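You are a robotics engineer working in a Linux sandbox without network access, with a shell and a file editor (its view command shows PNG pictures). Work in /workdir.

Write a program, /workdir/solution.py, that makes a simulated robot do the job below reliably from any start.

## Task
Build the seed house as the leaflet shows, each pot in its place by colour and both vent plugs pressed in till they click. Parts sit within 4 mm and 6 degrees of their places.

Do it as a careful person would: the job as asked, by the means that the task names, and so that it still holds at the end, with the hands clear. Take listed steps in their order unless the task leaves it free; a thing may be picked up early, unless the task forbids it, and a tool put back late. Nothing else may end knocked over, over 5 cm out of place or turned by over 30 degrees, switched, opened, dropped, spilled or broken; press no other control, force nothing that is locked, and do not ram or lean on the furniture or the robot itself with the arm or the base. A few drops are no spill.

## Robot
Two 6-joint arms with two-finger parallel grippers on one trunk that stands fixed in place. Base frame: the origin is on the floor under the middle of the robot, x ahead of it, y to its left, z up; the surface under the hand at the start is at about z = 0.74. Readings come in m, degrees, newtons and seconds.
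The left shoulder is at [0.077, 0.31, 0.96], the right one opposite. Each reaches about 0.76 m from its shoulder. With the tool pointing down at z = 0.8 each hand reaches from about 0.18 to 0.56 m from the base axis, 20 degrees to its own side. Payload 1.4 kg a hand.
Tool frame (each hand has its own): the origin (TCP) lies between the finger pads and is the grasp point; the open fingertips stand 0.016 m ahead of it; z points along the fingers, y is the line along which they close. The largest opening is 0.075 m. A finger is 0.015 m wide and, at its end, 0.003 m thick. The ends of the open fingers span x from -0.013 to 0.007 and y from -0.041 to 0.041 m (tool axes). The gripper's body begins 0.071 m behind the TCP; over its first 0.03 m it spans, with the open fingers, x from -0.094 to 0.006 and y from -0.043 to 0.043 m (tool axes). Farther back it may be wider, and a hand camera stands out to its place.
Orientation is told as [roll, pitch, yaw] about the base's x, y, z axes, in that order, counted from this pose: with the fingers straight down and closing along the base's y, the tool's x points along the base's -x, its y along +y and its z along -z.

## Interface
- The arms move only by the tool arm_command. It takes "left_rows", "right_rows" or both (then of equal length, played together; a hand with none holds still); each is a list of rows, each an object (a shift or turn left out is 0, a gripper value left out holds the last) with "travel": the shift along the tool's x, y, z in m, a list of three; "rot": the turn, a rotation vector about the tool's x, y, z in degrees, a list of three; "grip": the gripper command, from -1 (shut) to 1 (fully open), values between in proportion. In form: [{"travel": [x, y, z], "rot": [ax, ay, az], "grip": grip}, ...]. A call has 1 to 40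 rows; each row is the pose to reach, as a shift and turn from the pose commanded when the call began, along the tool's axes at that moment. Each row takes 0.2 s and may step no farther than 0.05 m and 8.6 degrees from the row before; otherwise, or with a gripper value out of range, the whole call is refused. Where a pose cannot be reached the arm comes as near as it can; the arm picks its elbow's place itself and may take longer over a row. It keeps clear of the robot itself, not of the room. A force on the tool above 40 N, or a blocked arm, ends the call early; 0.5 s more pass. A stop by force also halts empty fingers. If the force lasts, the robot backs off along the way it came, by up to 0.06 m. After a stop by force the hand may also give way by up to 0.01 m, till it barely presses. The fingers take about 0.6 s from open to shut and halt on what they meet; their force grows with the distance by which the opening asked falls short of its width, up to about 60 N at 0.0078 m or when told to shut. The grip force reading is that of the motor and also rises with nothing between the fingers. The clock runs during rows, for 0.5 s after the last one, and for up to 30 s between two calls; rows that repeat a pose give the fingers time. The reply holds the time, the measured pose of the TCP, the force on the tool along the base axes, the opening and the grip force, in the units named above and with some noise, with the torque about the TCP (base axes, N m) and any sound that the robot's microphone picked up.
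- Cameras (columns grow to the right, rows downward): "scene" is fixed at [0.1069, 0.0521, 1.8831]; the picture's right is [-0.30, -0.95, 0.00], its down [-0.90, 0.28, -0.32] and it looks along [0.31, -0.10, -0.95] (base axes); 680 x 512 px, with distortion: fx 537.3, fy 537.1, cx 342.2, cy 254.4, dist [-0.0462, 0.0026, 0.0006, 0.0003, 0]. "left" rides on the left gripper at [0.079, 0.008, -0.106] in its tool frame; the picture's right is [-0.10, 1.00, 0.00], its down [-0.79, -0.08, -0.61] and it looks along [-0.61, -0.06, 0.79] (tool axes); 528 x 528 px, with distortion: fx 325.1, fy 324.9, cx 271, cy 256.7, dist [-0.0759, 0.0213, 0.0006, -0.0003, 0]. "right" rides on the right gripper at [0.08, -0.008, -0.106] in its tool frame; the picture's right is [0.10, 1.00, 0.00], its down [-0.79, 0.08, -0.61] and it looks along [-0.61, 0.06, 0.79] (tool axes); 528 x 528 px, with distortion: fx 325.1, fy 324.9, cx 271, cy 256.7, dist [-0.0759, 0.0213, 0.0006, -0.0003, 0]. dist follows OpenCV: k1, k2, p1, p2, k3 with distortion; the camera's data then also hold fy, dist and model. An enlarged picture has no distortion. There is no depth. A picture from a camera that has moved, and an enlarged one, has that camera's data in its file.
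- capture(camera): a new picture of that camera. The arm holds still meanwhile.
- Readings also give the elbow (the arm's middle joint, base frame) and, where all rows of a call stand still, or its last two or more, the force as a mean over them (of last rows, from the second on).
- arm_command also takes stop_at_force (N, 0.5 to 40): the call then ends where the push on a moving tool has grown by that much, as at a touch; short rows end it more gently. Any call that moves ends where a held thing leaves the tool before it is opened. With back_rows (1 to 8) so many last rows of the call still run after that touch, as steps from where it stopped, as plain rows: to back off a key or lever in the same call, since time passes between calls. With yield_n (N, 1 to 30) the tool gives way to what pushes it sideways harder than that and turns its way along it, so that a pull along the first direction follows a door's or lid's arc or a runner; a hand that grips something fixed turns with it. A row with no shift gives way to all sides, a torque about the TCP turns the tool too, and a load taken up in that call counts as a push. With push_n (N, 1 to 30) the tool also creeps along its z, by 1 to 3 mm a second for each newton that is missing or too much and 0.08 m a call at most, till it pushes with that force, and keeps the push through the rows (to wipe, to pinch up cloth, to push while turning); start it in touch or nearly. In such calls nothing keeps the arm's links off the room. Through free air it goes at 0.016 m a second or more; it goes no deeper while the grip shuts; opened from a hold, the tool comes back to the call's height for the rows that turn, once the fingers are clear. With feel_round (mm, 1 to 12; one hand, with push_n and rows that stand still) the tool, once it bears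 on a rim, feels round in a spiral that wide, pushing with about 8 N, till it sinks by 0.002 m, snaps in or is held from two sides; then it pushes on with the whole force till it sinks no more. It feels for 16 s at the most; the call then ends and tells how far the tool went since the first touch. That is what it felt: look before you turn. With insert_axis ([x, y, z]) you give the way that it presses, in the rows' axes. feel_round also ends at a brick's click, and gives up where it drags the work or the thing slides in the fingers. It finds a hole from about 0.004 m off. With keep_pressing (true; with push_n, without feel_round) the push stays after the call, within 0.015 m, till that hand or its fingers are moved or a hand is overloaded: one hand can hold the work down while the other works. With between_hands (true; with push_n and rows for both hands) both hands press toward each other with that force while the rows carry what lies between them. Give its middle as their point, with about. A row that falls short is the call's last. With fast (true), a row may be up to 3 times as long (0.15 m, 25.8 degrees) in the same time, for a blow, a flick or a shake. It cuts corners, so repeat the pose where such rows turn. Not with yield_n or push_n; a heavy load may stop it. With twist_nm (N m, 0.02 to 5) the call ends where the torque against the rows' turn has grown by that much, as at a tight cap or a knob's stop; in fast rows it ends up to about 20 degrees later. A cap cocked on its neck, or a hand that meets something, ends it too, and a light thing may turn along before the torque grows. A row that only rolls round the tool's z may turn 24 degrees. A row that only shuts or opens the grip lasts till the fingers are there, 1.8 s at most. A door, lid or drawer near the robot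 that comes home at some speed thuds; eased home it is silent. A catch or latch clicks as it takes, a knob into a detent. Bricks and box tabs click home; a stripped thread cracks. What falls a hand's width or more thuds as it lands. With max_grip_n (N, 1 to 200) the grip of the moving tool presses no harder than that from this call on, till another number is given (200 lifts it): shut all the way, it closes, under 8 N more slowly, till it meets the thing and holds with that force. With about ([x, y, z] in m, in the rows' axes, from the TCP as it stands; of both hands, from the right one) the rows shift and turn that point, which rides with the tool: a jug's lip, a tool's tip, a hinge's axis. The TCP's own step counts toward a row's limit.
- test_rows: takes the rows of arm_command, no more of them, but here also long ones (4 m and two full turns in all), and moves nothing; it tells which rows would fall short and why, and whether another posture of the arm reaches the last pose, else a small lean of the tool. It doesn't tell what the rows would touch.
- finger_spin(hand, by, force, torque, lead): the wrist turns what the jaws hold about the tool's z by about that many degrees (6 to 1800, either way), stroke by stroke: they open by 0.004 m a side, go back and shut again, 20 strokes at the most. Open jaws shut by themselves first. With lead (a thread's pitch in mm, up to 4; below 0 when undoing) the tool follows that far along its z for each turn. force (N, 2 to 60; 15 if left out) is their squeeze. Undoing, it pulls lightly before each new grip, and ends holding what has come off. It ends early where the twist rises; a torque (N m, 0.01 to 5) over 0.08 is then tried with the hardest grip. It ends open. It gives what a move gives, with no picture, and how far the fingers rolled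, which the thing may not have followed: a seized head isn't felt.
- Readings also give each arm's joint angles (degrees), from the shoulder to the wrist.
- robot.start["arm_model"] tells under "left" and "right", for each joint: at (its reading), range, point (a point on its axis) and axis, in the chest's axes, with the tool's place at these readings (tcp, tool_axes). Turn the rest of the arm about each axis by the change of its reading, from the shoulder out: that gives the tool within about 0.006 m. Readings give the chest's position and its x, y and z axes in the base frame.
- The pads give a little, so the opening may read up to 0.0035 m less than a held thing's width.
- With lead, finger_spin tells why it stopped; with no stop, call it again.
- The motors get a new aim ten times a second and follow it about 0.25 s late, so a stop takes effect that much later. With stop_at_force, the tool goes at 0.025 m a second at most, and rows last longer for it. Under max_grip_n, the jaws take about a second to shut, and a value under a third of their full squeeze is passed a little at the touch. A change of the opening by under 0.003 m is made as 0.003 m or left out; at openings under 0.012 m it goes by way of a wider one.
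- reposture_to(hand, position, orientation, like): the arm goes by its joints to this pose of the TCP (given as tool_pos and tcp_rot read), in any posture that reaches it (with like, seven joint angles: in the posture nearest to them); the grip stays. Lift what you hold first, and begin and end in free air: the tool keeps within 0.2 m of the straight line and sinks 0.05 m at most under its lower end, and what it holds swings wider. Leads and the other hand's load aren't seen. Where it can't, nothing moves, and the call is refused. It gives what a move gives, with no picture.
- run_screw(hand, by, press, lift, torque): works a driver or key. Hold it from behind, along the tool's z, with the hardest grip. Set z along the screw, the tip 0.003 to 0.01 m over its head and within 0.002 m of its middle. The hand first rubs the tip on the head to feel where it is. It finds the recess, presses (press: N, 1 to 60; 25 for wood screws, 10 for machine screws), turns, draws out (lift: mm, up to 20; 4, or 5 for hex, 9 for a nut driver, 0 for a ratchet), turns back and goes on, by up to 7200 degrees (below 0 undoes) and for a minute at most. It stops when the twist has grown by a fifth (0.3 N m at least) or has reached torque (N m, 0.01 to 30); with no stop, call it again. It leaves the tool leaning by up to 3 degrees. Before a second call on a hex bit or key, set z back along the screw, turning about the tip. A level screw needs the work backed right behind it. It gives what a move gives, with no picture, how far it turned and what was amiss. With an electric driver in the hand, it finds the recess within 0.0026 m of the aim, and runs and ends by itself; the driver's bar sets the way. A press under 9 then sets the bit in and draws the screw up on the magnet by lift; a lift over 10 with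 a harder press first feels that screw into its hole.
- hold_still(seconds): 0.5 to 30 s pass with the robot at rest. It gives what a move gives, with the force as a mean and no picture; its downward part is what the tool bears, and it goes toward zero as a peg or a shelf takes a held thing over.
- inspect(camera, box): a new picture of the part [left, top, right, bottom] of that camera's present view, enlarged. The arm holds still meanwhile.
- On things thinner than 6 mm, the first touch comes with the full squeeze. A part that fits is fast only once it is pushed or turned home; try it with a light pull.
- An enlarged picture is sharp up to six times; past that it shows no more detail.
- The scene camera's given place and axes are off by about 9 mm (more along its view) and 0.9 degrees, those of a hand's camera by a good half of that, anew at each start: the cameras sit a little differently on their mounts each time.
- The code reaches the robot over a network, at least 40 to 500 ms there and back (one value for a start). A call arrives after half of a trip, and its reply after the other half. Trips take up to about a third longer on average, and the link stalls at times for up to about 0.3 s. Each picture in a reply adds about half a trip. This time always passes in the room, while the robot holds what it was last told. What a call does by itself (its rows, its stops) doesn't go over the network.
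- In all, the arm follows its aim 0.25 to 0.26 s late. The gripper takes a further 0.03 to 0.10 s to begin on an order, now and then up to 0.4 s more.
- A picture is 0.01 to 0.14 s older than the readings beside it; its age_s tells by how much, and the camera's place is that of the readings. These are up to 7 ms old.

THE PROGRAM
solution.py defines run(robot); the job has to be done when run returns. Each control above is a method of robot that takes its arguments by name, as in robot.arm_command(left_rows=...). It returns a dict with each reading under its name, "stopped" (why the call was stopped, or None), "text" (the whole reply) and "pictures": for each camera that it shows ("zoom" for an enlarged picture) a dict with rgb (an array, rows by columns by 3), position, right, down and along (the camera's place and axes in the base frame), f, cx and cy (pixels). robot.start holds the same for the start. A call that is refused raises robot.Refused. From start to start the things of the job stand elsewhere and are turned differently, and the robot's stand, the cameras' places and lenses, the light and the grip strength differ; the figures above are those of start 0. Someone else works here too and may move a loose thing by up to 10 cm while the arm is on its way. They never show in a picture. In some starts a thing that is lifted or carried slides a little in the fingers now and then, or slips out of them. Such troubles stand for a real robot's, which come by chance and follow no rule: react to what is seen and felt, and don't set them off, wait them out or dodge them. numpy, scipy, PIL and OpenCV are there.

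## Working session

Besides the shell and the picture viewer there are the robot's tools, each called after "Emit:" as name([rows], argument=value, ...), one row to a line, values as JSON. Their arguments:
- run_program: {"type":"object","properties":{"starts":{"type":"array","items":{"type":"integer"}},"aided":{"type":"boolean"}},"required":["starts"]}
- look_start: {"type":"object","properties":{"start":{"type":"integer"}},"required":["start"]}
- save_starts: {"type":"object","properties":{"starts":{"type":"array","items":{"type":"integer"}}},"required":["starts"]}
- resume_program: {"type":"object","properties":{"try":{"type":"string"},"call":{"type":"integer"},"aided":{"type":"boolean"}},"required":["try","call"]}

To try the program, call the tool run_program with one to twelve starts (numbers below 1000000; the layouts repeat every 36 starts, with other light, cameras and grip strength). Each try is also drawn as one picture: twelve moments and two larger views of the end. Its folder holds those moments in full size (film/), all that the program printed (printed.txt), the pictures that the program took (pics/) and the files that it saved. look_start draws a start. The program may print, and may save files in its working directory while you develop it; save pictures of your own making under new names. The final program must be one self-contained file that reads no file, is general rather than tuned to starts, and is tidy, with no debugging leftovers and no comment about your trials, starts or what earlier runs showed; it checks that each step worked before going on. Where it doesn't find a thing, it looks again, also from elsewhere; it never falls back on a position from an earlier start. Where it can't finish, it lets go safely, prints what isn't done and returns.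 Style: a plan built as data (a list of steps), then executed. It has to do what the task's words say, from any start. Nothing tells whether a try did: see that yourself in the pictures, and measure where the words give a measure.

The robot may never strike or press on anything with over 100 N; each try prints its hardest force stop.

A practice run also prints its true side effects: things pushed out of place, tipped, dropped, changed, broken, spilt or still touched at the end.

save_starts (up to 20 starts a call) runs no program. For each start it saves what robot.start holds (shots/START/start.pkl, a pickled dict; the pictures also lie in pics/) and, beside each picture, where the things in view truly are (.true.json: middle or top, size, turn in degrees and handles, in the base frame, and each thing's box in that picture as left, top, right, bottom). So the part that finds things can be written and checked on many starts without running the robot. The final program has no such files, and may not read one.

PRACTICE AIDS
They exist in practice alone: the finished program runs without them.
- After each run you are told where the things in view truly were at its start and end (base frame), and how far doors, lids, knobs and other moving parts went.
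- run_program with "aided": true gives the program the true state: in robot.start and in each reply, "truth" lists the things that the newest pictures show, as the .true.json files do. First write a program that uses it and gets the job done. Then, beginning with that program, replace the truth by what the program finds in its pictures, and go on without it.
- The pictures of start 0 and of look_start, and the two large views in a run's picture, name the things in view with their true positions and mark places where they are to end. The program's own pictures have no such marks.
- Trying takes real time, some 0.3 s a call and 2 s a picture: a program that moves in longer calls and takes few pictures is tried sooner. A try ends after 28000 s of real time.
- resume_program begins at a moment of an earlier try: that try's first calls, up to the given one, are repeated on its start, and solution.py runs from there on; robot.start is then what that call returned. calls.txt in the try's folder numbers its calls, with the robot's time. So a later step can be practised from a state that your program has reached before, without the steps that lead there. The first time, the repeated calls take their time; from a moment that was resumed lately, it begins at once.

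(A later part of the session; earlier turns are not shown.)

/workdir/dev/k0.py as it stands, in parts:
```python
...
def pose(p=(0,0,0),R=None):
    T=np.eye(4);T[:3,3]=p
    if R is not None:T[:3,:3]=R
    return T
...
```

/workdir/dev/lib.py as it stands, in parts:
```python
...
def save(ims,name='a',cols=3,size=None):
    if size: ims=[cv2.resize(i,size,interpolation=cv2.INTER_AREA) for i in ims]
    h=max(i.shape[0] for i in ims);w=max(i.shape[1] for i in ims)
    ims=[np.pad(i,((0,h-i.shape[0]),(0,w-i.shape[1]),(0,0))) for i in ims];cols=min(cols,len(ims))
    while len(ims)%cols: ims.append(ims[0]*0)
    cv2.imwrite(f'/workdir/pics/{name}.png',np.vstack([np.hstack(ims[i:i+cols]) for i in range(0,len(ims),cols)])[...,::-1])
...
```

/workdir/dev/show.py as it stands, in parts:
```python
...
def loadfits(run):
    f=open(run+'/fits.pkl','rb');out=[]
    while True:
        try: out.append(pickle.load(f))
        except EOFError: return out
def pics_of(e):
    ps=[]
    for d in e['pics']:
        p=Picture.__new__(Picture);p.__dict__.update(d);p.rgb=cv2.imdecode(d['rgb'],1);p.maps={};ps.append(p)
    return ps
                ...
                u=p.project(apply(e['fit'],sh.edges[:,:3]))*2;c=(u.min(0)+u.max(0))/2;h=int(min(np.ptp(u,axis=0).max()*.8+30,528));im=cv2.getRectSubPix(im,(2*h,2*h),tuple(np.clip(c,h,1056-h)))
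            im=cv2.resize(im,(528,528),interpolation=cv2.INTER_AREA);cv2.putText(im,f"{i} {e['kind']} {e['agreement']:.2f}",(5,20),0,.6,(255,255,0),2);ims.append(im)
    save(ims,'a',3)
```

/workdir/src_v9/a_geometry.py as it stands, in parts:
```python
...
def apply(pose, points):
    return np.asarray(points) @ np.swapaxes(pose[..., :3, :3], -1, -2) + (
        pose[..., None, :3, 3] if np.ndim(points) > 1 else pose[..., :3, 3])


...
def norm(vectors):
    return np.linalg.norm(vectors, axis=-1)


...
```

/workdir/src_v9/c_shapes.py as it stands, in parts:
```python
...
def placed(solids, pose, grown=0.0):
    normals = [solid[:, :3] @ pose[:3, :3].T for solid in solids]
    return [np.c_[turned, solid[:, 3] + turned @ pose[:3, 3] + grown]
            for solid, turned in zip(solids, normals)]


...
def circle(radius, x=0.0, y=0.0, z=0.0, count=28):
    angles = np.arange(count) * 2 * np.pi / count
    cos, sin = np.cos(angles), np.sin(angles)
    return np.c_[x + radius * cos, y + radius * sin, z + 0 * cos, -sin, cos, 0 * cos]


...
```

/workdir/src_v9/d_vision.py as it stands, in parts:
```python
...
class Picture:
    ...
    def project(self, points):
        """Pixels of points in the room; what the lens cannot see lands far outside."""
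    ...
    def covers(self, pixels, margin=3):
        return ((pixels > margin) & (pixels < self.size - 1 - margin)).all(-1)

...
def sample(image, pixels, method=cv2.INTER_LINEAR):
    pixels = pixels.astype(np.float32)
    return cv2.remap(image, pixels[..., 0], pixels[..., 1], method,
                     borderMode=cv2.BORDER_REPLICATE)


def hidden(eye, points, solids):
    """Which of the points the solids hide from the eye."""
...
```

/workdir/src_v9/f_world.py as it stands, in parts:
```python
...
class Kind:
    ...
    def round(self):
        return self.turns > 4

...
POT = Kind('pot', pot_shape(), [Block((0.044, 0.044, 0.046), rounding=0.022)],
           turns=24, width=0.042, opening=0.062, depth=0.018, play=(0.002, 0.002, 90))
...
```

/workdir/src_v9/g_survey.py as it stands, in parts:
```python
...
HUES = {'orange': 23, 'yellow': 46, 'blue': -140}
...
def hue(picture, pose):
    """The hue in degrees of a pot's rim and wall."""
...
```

```bash
cd /workdir && cat > dev/hues.py <<'EOF'
exec(open('/workdir/dev/show.py').read().split("if __name__")[0])
for d in sys.argv[1:]:
    print(d)
    for f in sorted(glob.glob(d+'/s*.pkl'),key=lambda f:int(f.split('/s')[-1][:-4]))[:14]:
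        st=pickle.load(open(f,'rb'))
        print(f.split('/')[-1],[(t['colour'][:1],round(t['hue']),t['pose'][:2,3].round(2).tolist(),int(t['built_in'])) for t in st['things'] if t['kind']=='pot'])
EOF
python3 dev/hues.py runs/057_start182 runs/057_start188; grep -n "fit pot" runs/057_start182/trace.txt | head -40; grep -n "TROUBLE" runs/057_start188/trace.txt
```

```text
runs/057_start182
s7.pkl []
s35.pkl []
s54.pkl [('o', 25, [0.33, 0.24], 0), ('y', 45, [0.37, 0.38], 0), ('o', 36, [0.22, 0.13], 0), ('b', 21, [0.35, 0.14], 0), ('y', 46, [0.47, 0.3], 0), ('b', -108, [0.22, 0.26], 0)]
s57.pkl [('o', 25, [0.33, 0.24], 0), ('y', 45, [0.37, 0.38], 0), ('o', 36, [0.22, 0.13], 0), ('b', 21, [0.35, 0.14], 0), ('y', 46, [0.47, 0.3], 0), ('b', -108, [0.22, 0.26], 0)]
s69.pkl [('o', 25, [0.33, 0.24], 0), ('y', 45, [0.37, 0.38], 0), ('o', 36, [0.22, 0.13], 0), ('b', 19, [0.19, 0.57], 0), ('y', 46, [0.47, 0.3], 0), ('b', -108, [0.22, 0.26], 0)]
s78.pkl [('o', 25, [0.33, 0.24], 0), ('y', 45, [0.37, 0.38], 0), ('o', 36, [0.22, 0.13], 0), ('b', 19, [0.19, 0.57], 0), ('y', 46, [0.47, 0.3], 0), ('b', -108, [0.22, 0.26], 0)]
s94.pkl [('o', 25, [0.33, 0.24], 0), ('y', 45, [0.37, 0.38], 0), ('o', 36, [0.22, 0.13], 0), ('b', 18, [0.31, -0.02], 1), ('y', 46, [0.47, 0.3], 0), ('b', -108, [0.22, 0.26], 0)]
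s111.pkl [('o', 20, [0.32, 0.04], 1), ('y', 45, [0.37, 0.38], 0), ('o', 36, [0.22, 0.13], 0), ('b', 18, [0.31, -0.02], 1), ('y', 46, [0.47, 0.3], 0), ('b', -108, [0.22, 0.26], 0)]
s127.pkl [('o', 20, [0.32, 0.04], 1), ('y', 50, [0.33, 0.11], 1), ('o', 36, [0.22, 0.13], 0), ('b', 18, [0.31, -0.02], 1), ('y', 46, [0.47, 0.3], 0), ('b', -108, [0.22, 0.26], 0)]
s143.pkl [('o', 20, [0.32, 0.04], 1), ('y', 50, [0.33, 0.11], 1), ('o', 36, [0.22, 0.13], 0), ('b', 18, [0.31, -0.02], 1), ('y', 50, [0.37, -0.03], 1), ('b', -108, [0.22, 0.26], 0)]
s159.pkl [('o', 20, [0.32, 0.04], 1), ('y', 50, [0.33, 0.11], 1), ('o', 36, [0.22, 0.13], 0), ('b', 18, [0.31, -0.02], 1), ('y', 50, [0.37, -0.03], 1), ('b', -139, [0.38, 0.03], 1)]
runs/057_start188
s7.pkl []
s34.pkl []
s53.pkl [('b', -140, [0.39, 0.32], 0), ('o', 22, [0.48, 0.25], 0), ('y', 23, [0.4, 0.22], 0), ('y', 39, [0.49, 0.36], 0), ('b', -114, [0.31, 0.24], 0), ('o', 15, [0.27, 0.33], 0)]
s58.pkl [('b', -140, [0.39, 0.32], 0), ('o', 22, [0.48, 0.25], 0), ('y', 23, [0.4, 0.22], 0), ('y', 39, [0.49, 0.36], 0), ('b', -114, [0.31, 0.24], 0), ('o', 15, [0.27, 0.33], 0)]
s67.pkl [('b', -140, [0.39, 0.32], 0), ('o', 22, [0.48, 0.25], 0), ('y', 23, [0.4, 0.22], 0), ('y', 39, [0.49, 0.36], 0), ('b', -114, [0.31, 0.24], 0), ('o', 15, [0.27, 0.33], 0)]
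s88.pkl [('b', -140, [0.39, 0.32], 0), ('o', 22, [0.48, 0.25], 0), ('y', 23, [0.4, 0.22], 0), ('y', 39, [0.49, 0.36], 0), ('b', -125, [0.3, 0.07], 1), ('o', 15, [0.27, 0.33], 0)]
s92.pkl [('b', -140, [0.39, 0.32], 0), ('o', 22, [0.48, 0.25], 0), ('o', 23, [0.4, 0.22], 0), ('y', 39, [0.49, 0.36], 0), ('b', -125, [0.3, 0.07], 1), ('y', 44, [0.27, 0.33], 0)]
s109.pkl [('b', -140, [0.39, 0.32], 0), ('o', 22, [0.48, 0.25], 0), ('o', 17, [0.36, 0.09], 1), ('y', 39, [0.49, 0.36], 0), ('b', -125, [0.3, 0.07], 1), ('y', 44, [0.27, 0.33], 0)]
s126.pkl [('b', -140, [0.39, 0.32], 0), ('o', 22, [0.48, 0.25], 0), ('o', 17, [0.36, 0.09], 1), ('y', 39, [0.49, 0.36], 0), ('b', -125, [0.3, 0.07], 1), ('y', 46, [0.42, 0.11], 1)]
s143.pkl [('b', -140, [0.39, 0.32], 0), ('o', 22, [0.48, 0.25], 0), ('o', 17, [0.36, 0.09], 1), ('y', 47, [0.32, 0.01], 1), ('b', -125, [0.3, 0.07], 1), ('y', 46, [0.42, 0.11], 1)]
s160.pkl [('b', -130, [0.38, 0.03], 1), ('o', 22, [0.48, 0.25], 0), ('o', 17, [0.36, 0.09], 1), ('y', 47, [0.32, 0.01], 1), ('b', -125, [0.3, 0.07], 1), ('y', 46, [0.42, 0.11], 1)]
s177.pkl [('b', -130, [0.38, 0.03], 1), ('o', 18, [0.44, 0.05], 1), ('o', 17, [0.36, 0.09], 1), ('y', 47, [0.32, 0.01], 1), ('b', -125, [0.3, 0.07], 1), ('y', 46, [0.42, 0.11], 1)]
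s240.pkl [('b', -130, [0.38, 0.03], 1), ('o', 18, [0.44, 0.05], 1), ('o', 17, [0.36, 0.09], 1), ('y', 47, [0.32, 0.01], 1), ('b', -125, [0.3, 0.07], 1), ('y', 46, [0.42, 0.11], 1)]
s290.pkl [('b', -130, [0.38, 0.03], 1), ('o', 18, [0.44, 0.05], 1), ('o', 17, [0.36, 0.09], 1), ('y', 47, [0.32, 0.01], 1), ('b', -125, [0.3, 0.07], 1), ('y', 46, [0.42, 0.11], 1)]
26:  54       fit pot 0.8 87 [ 1.7 -0.6 -0.  -0.   0.   0. ] #19
27:  54       fit pot 0.75 73 [-1.2 -0.5  0.2  0.   0.   0. ] #20
28:  54       fit pot 0.85 72 [ 0.7 -0.6  0.2 -0.   0.  -0. ] #21
29:  54       fit pot 0.86 77 [-0.1 -2.9  0.  -0.   0.  -0. ] #22
30:  54       fit pot 0.62 68 [ 3.4  1.   0.1  0.  -0.  -0. ] #23
31:  54       fit pot 0.83 86 [-3.1 -0.5  0.3 -0.   0.   0. ] #24
34:  54       fit pot 0.8 87 [ 0.  0. -0. -0.  0. -0.] #27
35:  54       fit pot 0.7 90 [-3.6  3.6 -0.3  0.   0.1 -0. ] #28
36:  54       fit pot 0.69 75 [ 0.9  2.9 -0.   0.  -0.  -0. ] #29
37:  54       fit pot 0.75 73 [-0.   0.   0.2  0.  -0.  -0. ] #30
38:  54       fit pot 0.74 81 [ 1.4  2.9 -0.1  0.1 -0.   0. ] #31
39:  54       fit pot 0.96 99 [ 3.8 -1.8 -0.1  0.   0.   0. ] #32
40:  54       fit pot 0.85 72 [-0.  -0.   0.2 -0.   0.  -0. ] #33
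41:  54       fit pot 0.85 92 [ 0.4 -0.1  0.1 -0.1  0.1 -0. ] #34
42:  54       fit pot 0.78 49 [ 2.2  2.6 -0.3 -0.  -0.   0. ] #35
43:  54       fit pot 0.86 79 [ 0. -0.  0. -0.  0.  0.] #36
44:  54       fit pot 0.87 83 [ 0.1  0.3  0.3  0.  -0.   0. ] #37
45:  54       fit pot 0.62 52 [ 1.5  0.5 -0.1 -0.  -0.   0. ] #38
46:  54       fit pot 0.6 68 [-0.  -0.2 -0.1  0.   0.  -0. ] #39
47:  54       fit pot 0.9 79 [-1.3 -0.9 -1.5 -0.1  0.1 -0. ] #40
48:  54       fit pot 0.81 86 [-0.  -0.   0.4 -0.   0.  -0. ] #41
49:  54       fit pot 0.78 40 [-3.1  2.7 -0.   0.   0.1 -0. ] #42
50:  54       fit pot 0.92 39 [-1.2  4.4 -0.3  0.  -0.  -0. ] #43
58:  59       fit pot 0.93 92 [ 0.4 -2.9 -0.4 -0.   0.3  0. ] #45
60:  63       fit pot 0.96 81 [-0.  -0.1 -0.1 -0.1  0.2 -0. ] #46
61:  65       fit pot 0.96 81 [ 0. -0. -0.  0. -0. -0.] #47
63:  69       fit pot 0.71 89 [-1.  -0.2  0.9 -0.1 -0.1 -0. ] #48
75:  80       fit pot 0.79 91 [ 0.8  1.6  0.7  0.3 -0.3 -0. ] #51
77:  84       fit pot 0.94 81 [ 0.6 -0.1  0.6  0.5 -0.   0. ] #52
78:  86       fit pot 0.96 81 [ 0.3 -0.2 -0.3 -0.1 -0.2 -0. ] #53
81:  88       fit pot 0.98 81 [-0.   0.   0.1  0.   0.   0. ] #55
85:  90       fit pot 1.0 68 [ 0.1 -0.1 -0.1 -0.1 -0.  -0. ] #57
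91:  94       fit pot 0.95 77 [-0.7  0.1 -0.5 -0.2 -0.3  0. ] #60
95:  96       fit pot 0.94 90 [-0.2 -1.  -1.1  0.2  0.5 -0. ] #61
97: 100       fit pot 0.91 80 [ 0.4 -0.1 -0.2  0.2 -0.1  0. ] #62
98: 102       fit pot 0.9 79 [ 0.2 -0.1 -0.1 -0.1 -0.1 -0. ] #63
101: 105       fit pot 0.96 79 [-0.  -0.  -0.1 -0.   0.   0. ] #65
105: 107       fit pot 0.92 66 [ 0.1 -0.1 -0.  -0.1 -0.1  0. ] #67
111: 111       fit pot 0.96 77 [-0.8 -0.7 -0.1  0.2 -0.  -0. ] #70
115: 113       fit pot 0.93 90 [ 2.1 -1.6 -0.8  0.4  0.4 -0. ] #71
88:  90   TROUBLE the pot is yellow, not orange
```

View /workdir/runs/057_start182/film.png

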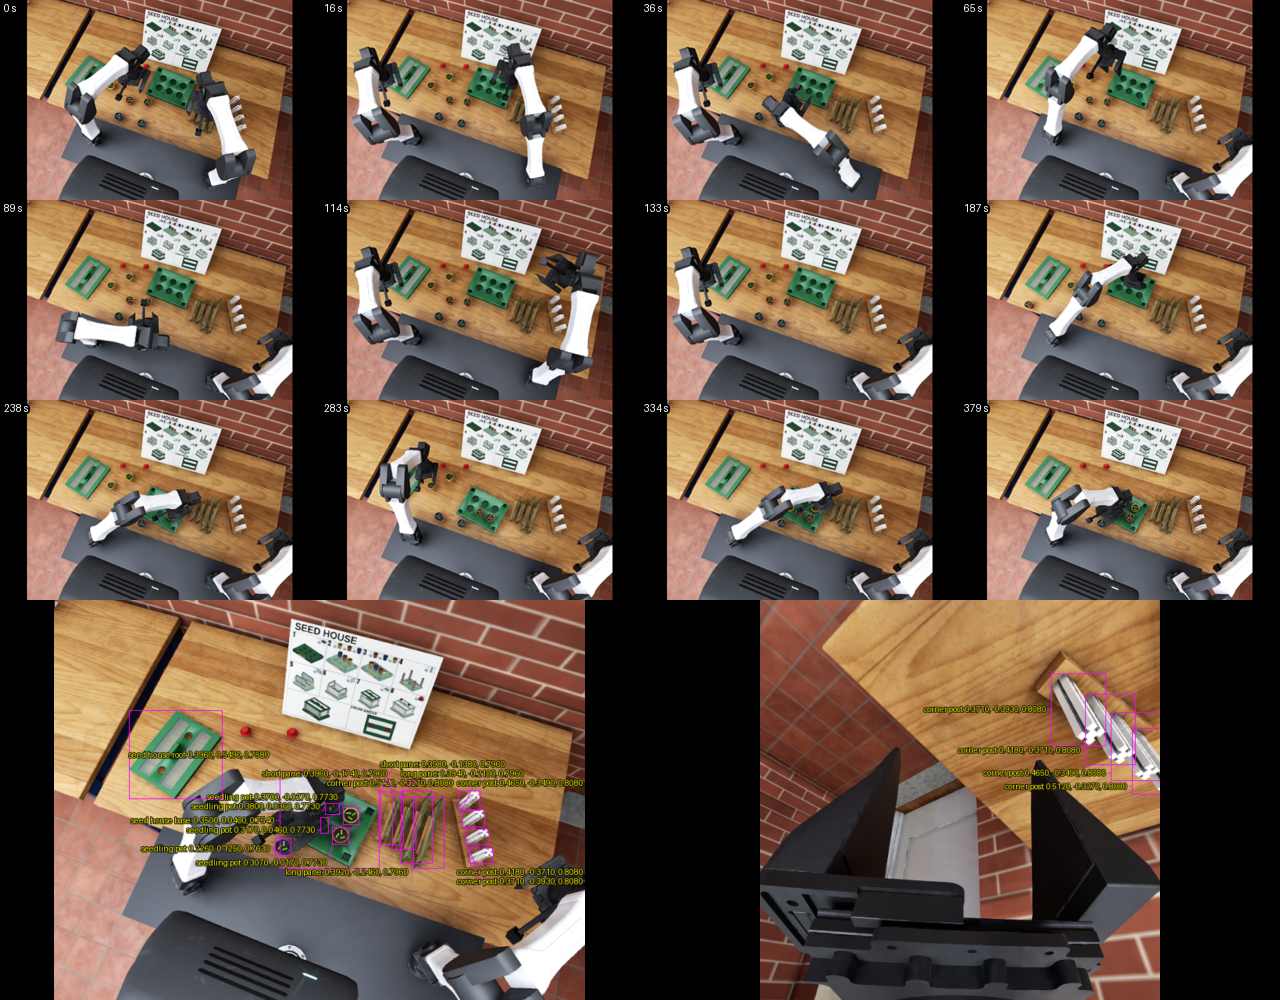

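```bash
cd /workdir && python3 dev/show.py runs/057_start182 32c 33c 34c 41c 42c 43c; cat dev/lib.py; sed -n 1,110p src/d_vision.py
```

```text
import glob,pickle,time,json,sys,os
for _f in sorted(glob.glob('/workdir/src/[a-y]_*.py')): exec(compile(open(_f).read(),_f,'exec'))
np.set_printoptions(precision=3,suppress=True,linewidth=170)
def draw(pic,items,s=2,im=None):
    if im is None: im=cv2.resize(pic.rgb,None,fx=s,fy=s,interpolation=cv2.INTER_CUBIC)
    for shape,pose,col in items:
        e=visible_edges(pic,shape,pose,())
        if len(e)==0: continue
        for u,v in pic.project(apply(pose,e[:,:3])): cv2.circle(im,(int(((u+.5)*s-.5)*16),int(((v+.5)*s-.5)*16)),14,col,-1,cv2.LINE_AA,4)
    return im
def save(ims,name='a',cols=3,size=None):
    if size: ims=[cv2.resize(i,size,interpolation=cv2.INTER_AREA) for i in ims]
    h=max(i.shape[0] for i in ims);w=max(i.shape[1] for i in ims)
    ims=[np.pad(i,((0,h-i.shape[0]),(0,w-i.shape[1]),(0,0))) for i in ims];cols=min(cols,len(ims))
    while len(ims)%cols: ims.append(ims[0]*0)
    cv2.imwrite(f'/workdir/pics/{name}.png',np.vstack([np.hstack(ims[i:i+cols]) for i in range(0,len(ims),cols)])[...,::-1])
def loadlog(path):
    L=pickle.load(open(path+'/log.pkl','rb'))
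    for e in L:
        if 'pic' in e:
            p=Picture.__new__(Picture);p.__dict__.update(e['pic']);e['pic']=p
    return L
# ---------------------------------------------------------------- pictures and edge fitting

LINEAR_LIGHT = (np.arange(256, dtype=np.float32) / 255) ** 2.2
TINTS = {'green': lambda r, g, b: (g > 0.96 * r + 3) & (g > b + 4 + 0.06 * g),
         'red': lambda r, g, b: (r > 1.9 * g + 15) & (g - b < 0.1 * r),
         'white': lambda r, g, b: np.minimum(r, b) > np.maximum(0.7 * np.maximum(r, g), 60),
         'wood': lambda r, g, b: (r > 1.15 * b) & (g - b > 0.35 * (r - b)) & (r > g)}


class Picture:
    """A picture together with its lens and its camera's pose in the room."""

    def __init__(self, data):
        self.rgb = np.ascontiguousarray(data['rgb'], np.uint8)
        self.size = np.array(self.rgb.shape[1::-1])
        self.focal = np.array([data['f'], data.get('fy', data['f'])])
        self.middle = np.array([data['cx'], data['cy']])
        self.lens = np.array(data.get('dist', np.zeros(5)), float)
        self.pose = shift(*data['position'])
        axes = np.array([data['right'], data['down'], data['along']]).T
        self.pose[:3, :3] = Rotation.from_matrix(axes).as_matrix()
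        self.doubt = np.zeros((6, 6))
        self.blinds = []
        self.maps = {}

    def move(self, correction):
        self.pose, self.blinds = correction @ self.pose, placed(self.blinds, correction)

    def project(self, points):
        """Pixels of points in the room; what the lens cannot see lands far outside."""
        local = apply(inverse(self.pose), points)
        flat = local[..., :2] / np.maximum(local[..., 2:], 1e-6)
        square = (flat ** 2).sum(-1, keepdims=True)
        k1, k2, p1, p2, _ = self.lens
        skew = np.array([p2, p1])
        bent = flat * (1 + k1 * square + k2 * square ** 2 + 2 * (flat @ skew)[..., None])
        return np.where(square < 2.5, (bent + square * skew) * self.focal + self.middle, -1e4)

    def rays(self, pixels):
        matrix = np.diag([*self.focal, 1])
        matrix[:2, 2] = self.middle
        flat = cv2.undistortPoints(np.array(pixels, float).reshape(-1, 1, 2), matrix, self.lens)
        return np.c_[flat[:, 0], np.ones(len(flat))] @ self.pose[:3, :3].T

    def covers(self, pixels, margin=3):
        return ((pixels > margin) & (pixels < self.size - 1 - margin)).all(-1)

    def tint(self, name):
        """A map that is 1 where the picture has this tint, -1 where not, 0 where it cannot tell."""
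        if name not in self.maps:
            colour = cv2.GaussianBlur(self.rgb, (0, 0), 0.8).astype(np.float32).transpose(2, 0, 1)
            hits = cv2.dilate(np.uint8(TINTS[name](*colour)), np.ones((3, 3)))
            pixels = np.stack(np.meshgrid(*[np.arange(4, side, 8) for side in self.size]), -1)
            eye = self.pose[:3, 3]
            blind = hidden(eye, eye + 0.4 * unit(self.rays(pixels)), self.blinds)
            blind = cv2.resize(np.uint8(blind).reshape(pixels.shape[:2]) * 255, self.size)
            self.maps[name] = np.int8(2 * hits - 1.0) * np.pad(blind[1:-1, 1:-1] == 0, 1)
        return self.maps[name]

    def tinted(self, name, points):
        """The values of that map where these points show."""
        cells = np.clip(np.round(self.project(points)), 0, self.size - 1).astype(int)
        return self.tint(name)[cells[..., 1], cells[..., 0]]

    def edge_strength(self, pixels, layers, blur):
        """How strong the edges near these pixels are, in one of eight directions each."""
        scale = max(1, int(blur / 1.4))
        if blur not in self.maps:
            image = self.rgb.astype(np.float32)
            light = image.mean(2, keepdims=True)
            tones = np.dstack([0.8 * (image - light), light]) / np.sqrt(light + 12)
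            tones = cv2.GaussianBlur(tones, (0, 0), max(0.7, blur / 2.5))
            right, down = (cv2.Sobel(tones, -1, i, 1 - i) * max(1, blur / 2.5) for i in (1, 0))
            rr, rd, dd = (right * right).sum(2), (right * down).sum(2), (down * down).sum(2)
            strength, angle = (rr + dd) / (rr + dd + 6), np.arctan2(2 * rd, rr - dd)
            maps = [strength * np.exp(3 * np.cos(angle - np.float32(k * np.pi / 4)) - 3)
                    for k in range(8)]
            maps = np.array([cv2.GaussianBlur(m, (0, 0), blur * 0.8)[::scale, ::scale]
                             for m in maps])
            self.maps[blur] = (maps - 0.7 * maps.mean(0)).astype(np.float16)
        maps = self.maps[blur]
        cells = np.clip(np.round(pixels / scale), 0, np.array(maps.shape[:0:-1]) - 1).astype(int)
        return maps[layers, cells[..., 1], cells[..., 0]] * self.covers(pixels).astype(float)


def sample(image, pixels, method=cv2.INTER_LINEAR):
    pixels = pixels.astype(np.float32)
    return cv2.remap(image, pixels[..., 0], pixels[..., 1], method,
                     borderMode=cv2.BORDER_REPLICATE)


def hidden(eye, points, solids):
    """Which of the points the solids hide from the eye."""
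    result = np.zeros(len(points), bool)
    for solid in solids:
        room = solid[:, 3] - solid[:, :3] @ eye
        rate = (points - eye) @ solid[:, :3].T
        cross = room / np.where(np.abs(rate) < 1e-12, 1e-12, rate)
        enter = np.where(rate < -1e-12, cross, 0).max(1)
        leave = np.where(rate >= -1e-12, cross, 1).min(1)
        result |= (np.maximum(enter, 0) < np.minimum(leave, 1))
    return result


def visible_edges(picture, shape, pose, blinds, margin=3):
    """The edge points that the picture shows, thinned out where they crowd in it."""
    eye = picture.pose[:3, 3]
    edges = shape.seen_edges(apply(inverse(pose), eye))
    edges = edges[picture.covers(picture.project(apply(pose, edges[:, :3])), margin)]
    solids = [*placed(shape.solids, pose, -0.0001), *picture.blinds, *blinds]
```

View /workdir/pics/a.png

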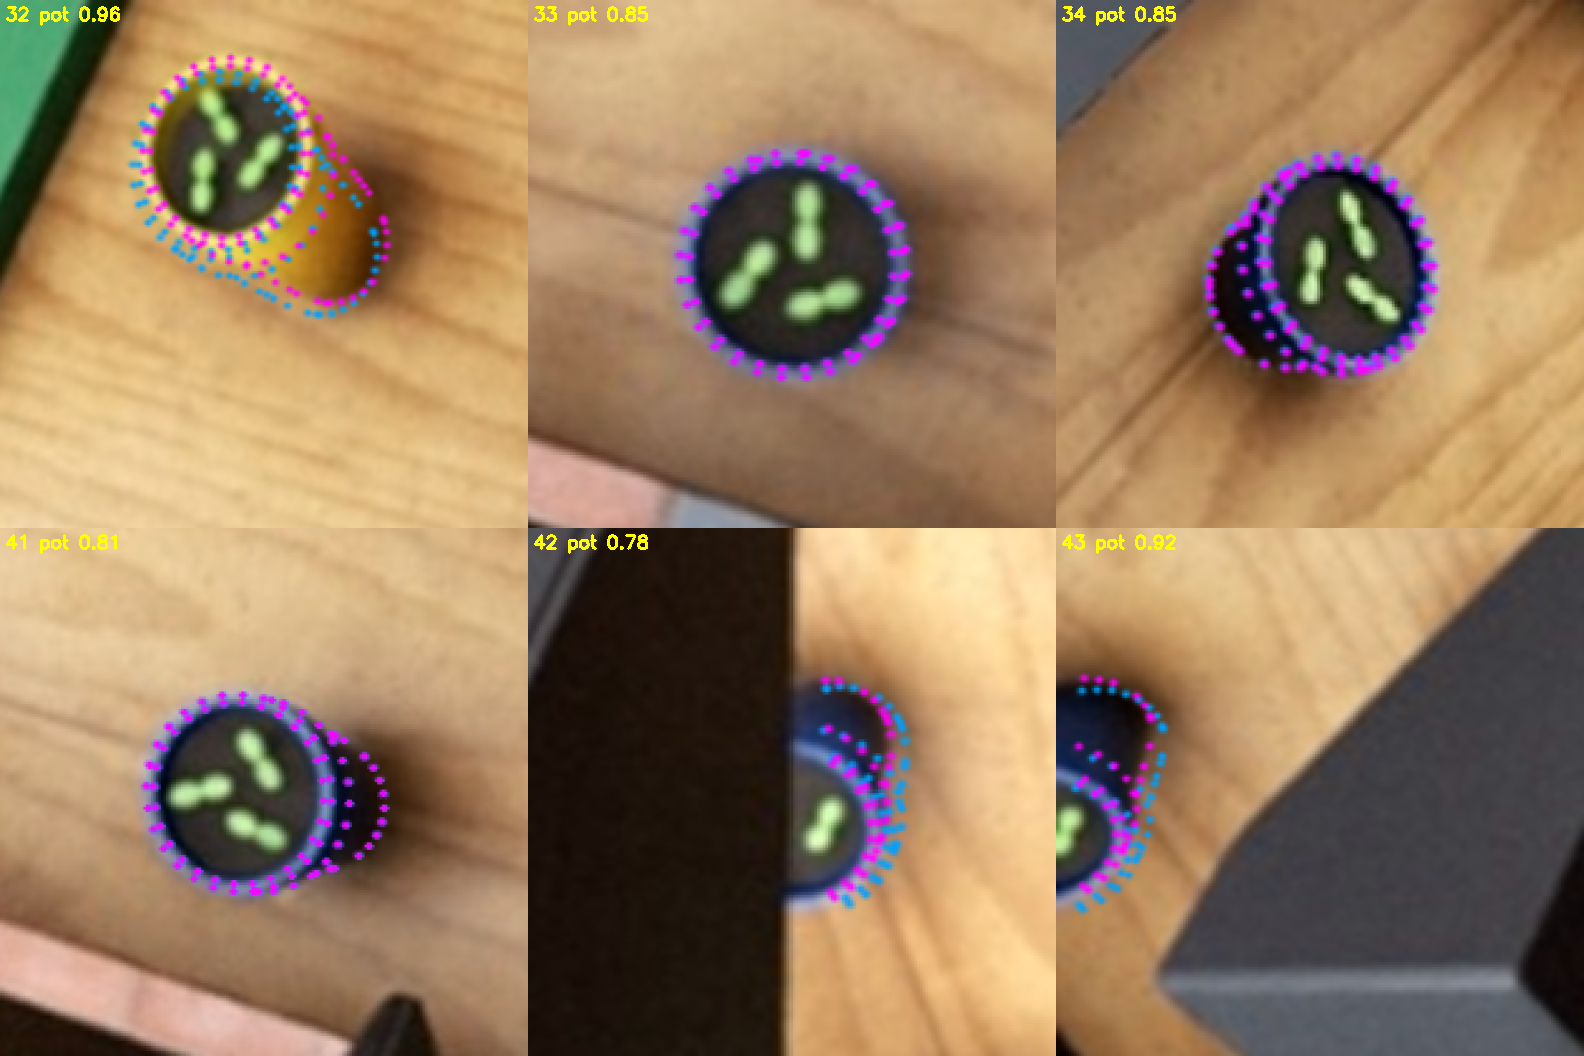

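```bash
cd /workdir && grep -n "POT = " -A12 src/c_shapes.py; grep -n "class Thing" -A30 src/*.py | head -60; ls -d runs/05[057]_* runs/04[6]_* runs/039_* | wc -l; du -sh runs/057_start182/fits.pkl
```

```text
src/f_world.py:115:class Thing:
src/f_world.py-116-    kind: Kind
src/f_world.py-117-    pose: np.ndarray
src/f_world.py-118-    hue: float = 0.0
src/f_world.py-119-    colour: str = ''
src/f_world.py-120-    built_in: bool = False
src/f_world.py-121-    clicked: bool = False
src/f_world.py-122-    lost: bool = False
src/f_world.py-123-
src/f_world.py-124-    def __str__(self):
src/f_world.py-125-        return f'{self.colour} {self.kind.name}'.strip()
src/f_world.py-126-
src/f_world.py-127-    def missing(self):
src/f_world.py-128-        """Notes that the thing has to be looked for, and gives the trouble to raise."""
src/f_world.py-129-        self.lost = True
src/f_world.py-130-        return Trouble(f'the {self} is not where it was')
src/f_world.py-131-
src/f_world.py-132-    def distance(self, points):
src/f_world.py-133-        local = apply(inverse(self.pose), points)
src/f_world.py-134-        return np.min([block.distance(local) for block in self.kind.blocks], 0)
src/f_world.py-135-
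src/f_world.py-136-
src/f_world.py-137-PARKED = np.array([40, -5, 108, 65, 0, 0])
src/f_world.py-138-
src/f_world.py-139-
src/f_world.py-140-def arm_balls(arm, joints, opening, carried=None):
src/f_world.py-141-    """Middles and radii of balls over the arm, the hand and what it carries."""
src/f_world.py-142-    frames = link_frames(arm.root, joints)
src/f_world.py-143-    hand = hand_balls(opening) if carried is None else np.vstack([hand_balls(opening), carried])
src/f_world.py-144-    fore = [(x, 0, ELBOW_RISE) for x in np.linspace(0.03, FOREARM + 0.01, 7)] + [(0, 0, 0)]
src/f_world.py-145-    middles = np.concatenate([apply(frames[-1], hand[:, :3]), apply(frames[2], fore),
60
13M	runs/057_start182/fits.pkl
```

```bash
cd /workdir && cat > dev/potdata.py <<'EOF'
exec(open('/workdir/dev/show.py').read().split("if __name__")[0])
import re
out=[]
for d in sorted(sum([glob.glob(f'runs/{b}_start*') for b in('034','039','046','050','055','057')],[])):
    if not os.path.exists(d+'/fits.pkl'): continue
    tr=open(d+'/trace.txt').read()
    if "STEP find the base's front" not in tr: continue
    F=loadfits(d)
    n0=int(re.search(r'#(\d+)',tr[tr.index("STEP find the base's front"):]).group(1))
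    near=[]
    for m in re.finditer(r'TAKE (\w+) pot[^\n]*\n(.*?)(?:closed|TROUBLE)',tr,re.S):
        ids=re.findall(r'fit pot[^\n]*#(\d+)',m.group(2))
        if ids: near.append((m.group(1),F[int(ids[-1])]))
    sur=[e for e in F[:n0] if e['kind']=='pot' and e['agreement']>.55]
    out.append((d,sur,near))
pickle.dump(out,open('/tmp/potdata.pkl','wb'));print(len(out))
EOF
time python3 dev/potdata.py
```

```text
72
real	0m13.161s
user	0m5.968s
sys	0m3.327s
```

```bash
cd /workdir && grep -n "POT\b" src/c_shapes.py; grep -n "def pot_shape" -A16 src/c_shapes.py; cat > dev/hueeval.py <<'EOF'
exec(open('/workdir/dev/show.py').read().split("if __name__")[0])
D=pickle.load(open('/tmp/potdata.pkl','rb'))
def chroma(rgb):
    r,g,b=np.moveaxis(np.asarray(rgb,float),-1,0);return (2*r-g-b)/2+1j*np.sqrt(3)/2*(g-b)
def ang(c): return np.degrees(np.angle(c))
def cols(picture,pose,wall):
    points = apply(pose, np.vstack([circle(radius, z=z)[:, :3] for radius, z in wall]))
    points = points[picture.covers(picture.project(points))&~hidden(picture.pose[:3, 3], points, placed(POT.shape.solids, pose)+picture.blinds)]
    if not len(points): return np.zeros((1,3))
    return sample(picture.rgb, picture.project(points)[None])[0]
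W=[(0.0211, 0.0462), (0.0222, 0.043), (0.0222, 0.039), (0.0202, 0.028), (0.019, 0.02)]
E={'old':lambda p,T:hue(p,T),'rim':lambda p,T:ang(chroma(np.median(cols(p,T,W[:1]),0))),
 'rimin':lambda p,T:ang(chroma(np.median(cols(p,T,[(0.0206,0.0462)]),0))),
 'rim2':lambda p,T:ang(chroma(np.median(cols(p,T,[(0.0211,0.0462),(0.0201,0.0462)]),0))),
 'mean':lambda p,T:ang(chroma(cols(p,T,W).mean(0)))}
R={k:{} for k in E};N={k:{} for k in E}
for d,sur,near in D:
    first=[]
    for c,e in near:
        p=pics_of(e)[0];h=hue(p,e['fit']);c=min(HUES,key=lambda n:-np.cos(np.radians(h-HUES[n])))
        first.append((c,e['fit']))
        for k,f in E.items(): N[k].setdefault(c,[]).append(f(p,e['fit']))
    for e in sur:
        m=[(norm((T-e['fit'])[:2,3]),c) for c,T in first]
        if not m or min(m)[0]>.02: continue
        c=min(m)[1];p=pics_of(e)[0]
        for k,f in E.items(): R[k].setdefault(c,[]).append(f(p,e['fit']))
for name,X in(('near',N),('survey',R)):
    for k in E:
        for c,v in sorted(X[k].items()):
            v=(np.array(v)-HUES[c]+180)%360-180+HUES[c]
            print(name,k,c,len(v),np.percentile(v,[0,1,5,50,95,99,100]).round())
EOF
python3 dev/hueeval.py
```

```text
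148:def pot_shape():
149-    return round_shape([(0.0158, 0.0166, 0, 0.002), (0.0166, 0.0205, 0.002, 0.036),
150-                        (0.022, 0.022, 0.036, 0.046)],
151-                       [(0.0158, 0), (0.022, 0.036), (0.022, 0.046), (0.0202, 0.046)])
152-
153-
154-def plug_shape():
155-    return round_shape([(0.018, 0.018, 0.006, 0.0085), (0.011, 0.011, 0.009, 0.0235)],
156-                       [(0.018, 0.006), (0.017, 0.009), (0.011, 0.0235), (0.0095, 0.025)], True)
157-
158-
159-# A finger, in the tool's axes with y counted outward from its inner face.
160-FINGER_BACK = [(-0.0355, 0, -0.027), (-0.0251, 0, -0.011), (-0.0174, 0, 0.001), (-0.0093, 0, 0.010),
161-               (-0.0044, 0, 0.0154)]
162-FINGER_FRONT = [(0.007, 0.0025, 0.0146), (0.007, 0.0038, 0.007), (0.007, 0.0054, -0.002),
163-                (0.007, 0.0073, -0.013), (0.007, 0.0132, -0.027)]
164-FINGER_SLICES = [(0.0152, -0.005, 0.003), (0.001, -0.0174, 0.005), (-0.013, -0.0265, 0.0075),
near old blue 168 [-153. -139. -135. -127. -115. -112. -106.]
near old orange 168 [13. 14. 15. 18. 23. 31. 34.]
near old yellow 143 [36. 37. 40. 46. 50. 54. 54.]
near rim blue 168 [-141. -139. -139. -134. -129. -126. -116.]
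near rim orange 168 [13. 14. 15. 19. 26. 31. 37.]
near rim yellow 143 [38. 41. 44. 51. 58. 59. 59.]
near rimin blue 168 [-144. -141. -140. -136. -132. -130. -129.]
near rimin orange 168 [12. 13. 14. 19. 26. 31. 37.]
near rimin yellow 143 [36. 40. 46. 52. 57. 59. 59.]
near rim2 blue 168 [-140. -139. -137. -133. -128. -126. -112.]
near rim2 orange 168 [10. 11. 14. 18. 23. 31. 34.]
near rim2 yellow 143 [38. 38. 42. 47. 52. 54. 56.]
near mean blue 168 [-136. -134. -133. -128. -120. -112. -108.]
near mean orange 168 [13. 14. 15. 18. 22. 31. 34.]
near mean yellow 143 [37. 39. 41. 46. 50. 53. 53.]
survey old blue 513 [-307. -195. -143. -120.  -60.   -6.   30.]
survey old orange 559 [-142.  -93.   16.   20.   25.   33.   37.]
survey old yellow 517 [ 0. 32. 36. 45. 50. 53. 56.]
survey rim blue 513 [-146. -140. -136. -119.  -68.  -32.   11.]
survey rim orange 559 [-125. -103.   16.   21.   26.   35.   39.]
survey rim yellow 517 [36. 40. 42. 47. 54. 57. 58.]
survey rimin blue 513 [-142. -139. -137. -126.  -99.  -74.    8.]
survey rimin orange 559 [-133. -120.   16.   20.   25.   36.   40.]
survey rimin yellow 517 [38. 39. 42. 48. 54. 57. 59.]
survey rim2 blue 513 [-145. -142. -139. -130. -114.  -84.  -15.]
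survey rim2 orange 559 [-135. -130.   16.   20.   24.   35.   39.]
survey rim2 yellow 517 [38. 40. 42. 47. 54. 57. 58.]
survey mean blue 513 [-136. -131. -126. -111.  -64.  -41.  -18.]
survey mean orange 559 [-115.  -88.   16.   20.   24.   33.   36.]
survey mean yellow 517 [31. 36. 38. 44. 49. 52. 53.]
```

```bash
cd /workdir && cat > dev/hueeval2.py <<'EOF'
exec(open('/workdir/dev/hueeval.py').read().split("R={k")[0])
ims=[]
for d,sur,near in D:
    hs=[(c,hue(pics_of(e)[0],e['fit']),E['rim2'](pics_of(e)[0],e['fit']),e) for c,e in near]
    if any(25<h<40 for c,h,_,e in hs) or any(min(HUES,key=lambda n:-np.cos(np.radians(h-HUES[n])))!=c for c,h,_,e in hs):
        print(d,[(c[0],round(h),round(r)) for c,h,r,e in hs])
        for c,h,r,e in hs:
            if 25<h<40:
                p=pics_of(e)[0];u=p.project(apply(e['fit'],[0,0,.03]));im=cv2.resize(cv2.getRectSubPix(p.rgb,(200,200),tuple(u)),(260,260));cv2.putText(im,f'{d[5:]} {c[0]} {h:.0f}',(3,15),0,.5,(255,0,255),2);ims.append(im)
save(ims,'a',5)
EOF
python3 dev/hueeval2.py
```

```text
runs/034_start63 [('o', 17, 18), ('b', -113, -134), ('b', -116, -131), ('o', 16, 17), ('y', 36, 47), ('y', 39, 45), ('b', -119, -133), ('o', 18, 16)]
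runs/039_start61 [('b', 29, 28), ('b', -125, -130), ('o', 18, 16), ('y', 47, 48), ('y', 48, 49), ('b', -131, -133), ('o', 17, 16)]
runs/039_start79 [('b', -123, -129), ('o', 17, 16), ('y', 39, 39), ('y', 49, 49), ('b', 31, 31), ('b', -125, -129), ('o', 17, 18)]
runs/039_start87 [('b', -106, -125), ('o', 14, 12), ('y', 34, 34), ('y', 31, 31), ('b', -120, -112), ('o', 13, 10)]
runs/039_start94 [('b', -120, -131), ('o', 19, 21), ('y', 43, 45), ('y', 41, 51), ('b', 29, 28), ('b', -118, -132), ('o', 17, 18)]
runs/050_start146 [('o', 19, 17), ('b', -133, -134), ('o', 32, 32), ('o', 18, 16), ('y', 49, 47), ('y', 49, 47), ('b', -136, -134), ('o', 20, 18)]
runs/055_start171 [('o', 18, 17), ('b', -126, -133), ('b', -128, -132), ('o', 17, 18), ('y', 38, 47), ('y', 44, 51), ('b', -128, -133), ('o', 18, 18)]
runs/057_start181 [('b', -128, -131), ('b', -125, -136), ('o', 16, 16), ('y', 44, 46), ('y', 43, 46), ('b', -128, -133), ('o', 27, 27), ('o', 19, 19)]
runs/057_start182 [('b', 19, 20), ('b', 18, 22), ('o', 20, 20), ('y', 50, 49), ('y', 50, 51), ('b', -136, -134), ('o', -140, -137)]
runs/057_start187 [('b', -115, -127), ('o', 13, 15), ('y', 36, 38), ('y', 48, 49), ('b', -116, -128), ('o', 17, 14)]
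runs/057_start188 [('b', -121, -133), ('o', 45, 49), ('o', 18, 20), ('y', 46, 50), ('y', 48, 48), ('b', -127, -129), ('o', 19, 19)]
```

View /workdir/pics/a.png

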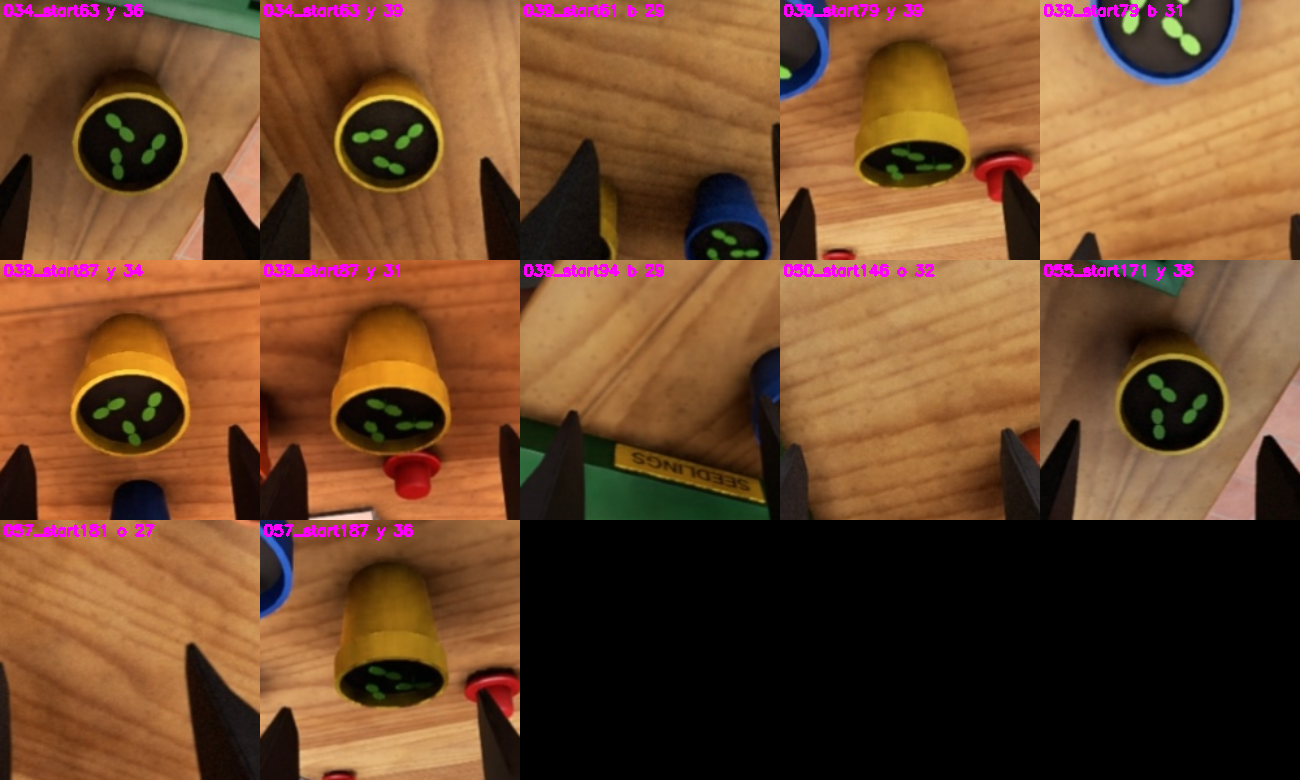

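```bash
cd /workdir && cat > dev/hueeval3.py <<'EOF'
exec(open('/workdir/dev/hueeval.py').read().split("R={k")[0])
RIM2=[(0.0211,0.0462),(0.0201,0.0462)]
res=[]
for d,sur,near in D:
    pots=[]
    for e in sur:
        if e['agreement']<.6: continue
        for p in pots:
            if norm((p[0]['fit']-e['fit'])[:2,3])<.02: p.append(e);break
        else: pots.append([e])
    hs=[]
    for p in pots:
        v=p[-3:]
        C=np.vstack([cols(pics_of(e)[0],e['fit'],RIM2) for e in v])
        h=ang(chroma(np.median(C,0)))
        n=[ang(chroma(np.median(cols(pics_of(e)[0],e['fit'],RIM2),0))) for c,e in near if e['agreement']>.6 and norm((p[0]['fit']-e['fit'])[:2,3])<.02][:1]
        hs.append([h]+n)
    hs.sort()
    if len(hs)!=6: print('count',d,np.round([h[0] for h in hs]));continue
    res.append((min(hs[4]+hs[5])-max(hs[2]+hs[3]),max(hs[0]+hs[1]),d,[np.round(h).astype(int).tolist() for h in hs]))
for r in sorted(res)[:8]: print(round(r[0],1),r[2],r[3])
print()
for r in sorted(res,key=lambda r:-r[1])[:4]: print(round(r[1],1),r[2],r[3])
EOF
python3 dev/hueeval3.py
```

```text
12.8 runs/039_start87 [[-104, -125], [-101, -112], [17, 10], [18, 12], [36, 31], [38, 34]]
14.8 runs/034_start43 [[-130, -135], [-129, -133], [21], [23, 15], [49, 48], [50, 38]]
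16.6 runs/057_start187 [[-126, -127], [-124, -128], [21, 14], [21, 15], [47, 38], [47, 49]]
17.1 runs/039_start79 [[-125, -129], [-124], [22, 18], [22, 16], [46, 49], [46, 39]]
19.1 runs/034_start37 [[-133, -136], [-130, -136], [23, 20], [23, 21], [43, 49], [47, 50]]
20.2 runs/034_start67 [[-114, -126], [-76, -129], [17, 16], [21, 14], [41, 42], [44, 42]]
20.2 runs/046_start111 [[-135, -133], [-129, -134], [21, 18], [23, 20], [46, 43], [48, 50]]
20.3 runs/039_start48 [[-126, -136], [-125, -133], [21, 19], [22, 18], [42, 47], [45, 43]]

-76.1 runs/034_start67 [[-114, -126], [-76, -129], [17, 16], [21, 14], [41, 42], [44, 42]]
-100.9 runs/039_start87 [[-104, -125], [-101, -112], [17, 10], [18, 12], [36, 31], [38, 34]]
-111.1 runs/055_start172 [[-123, -131], [-111, -130], [17, 15], [19, 17], [44, 46], [44, 45]]
-113.8 runs/057_start191 [[-119, -132], [-114, -130], [18, 16], [18, 16], [46, 43], [47, 47]]
```

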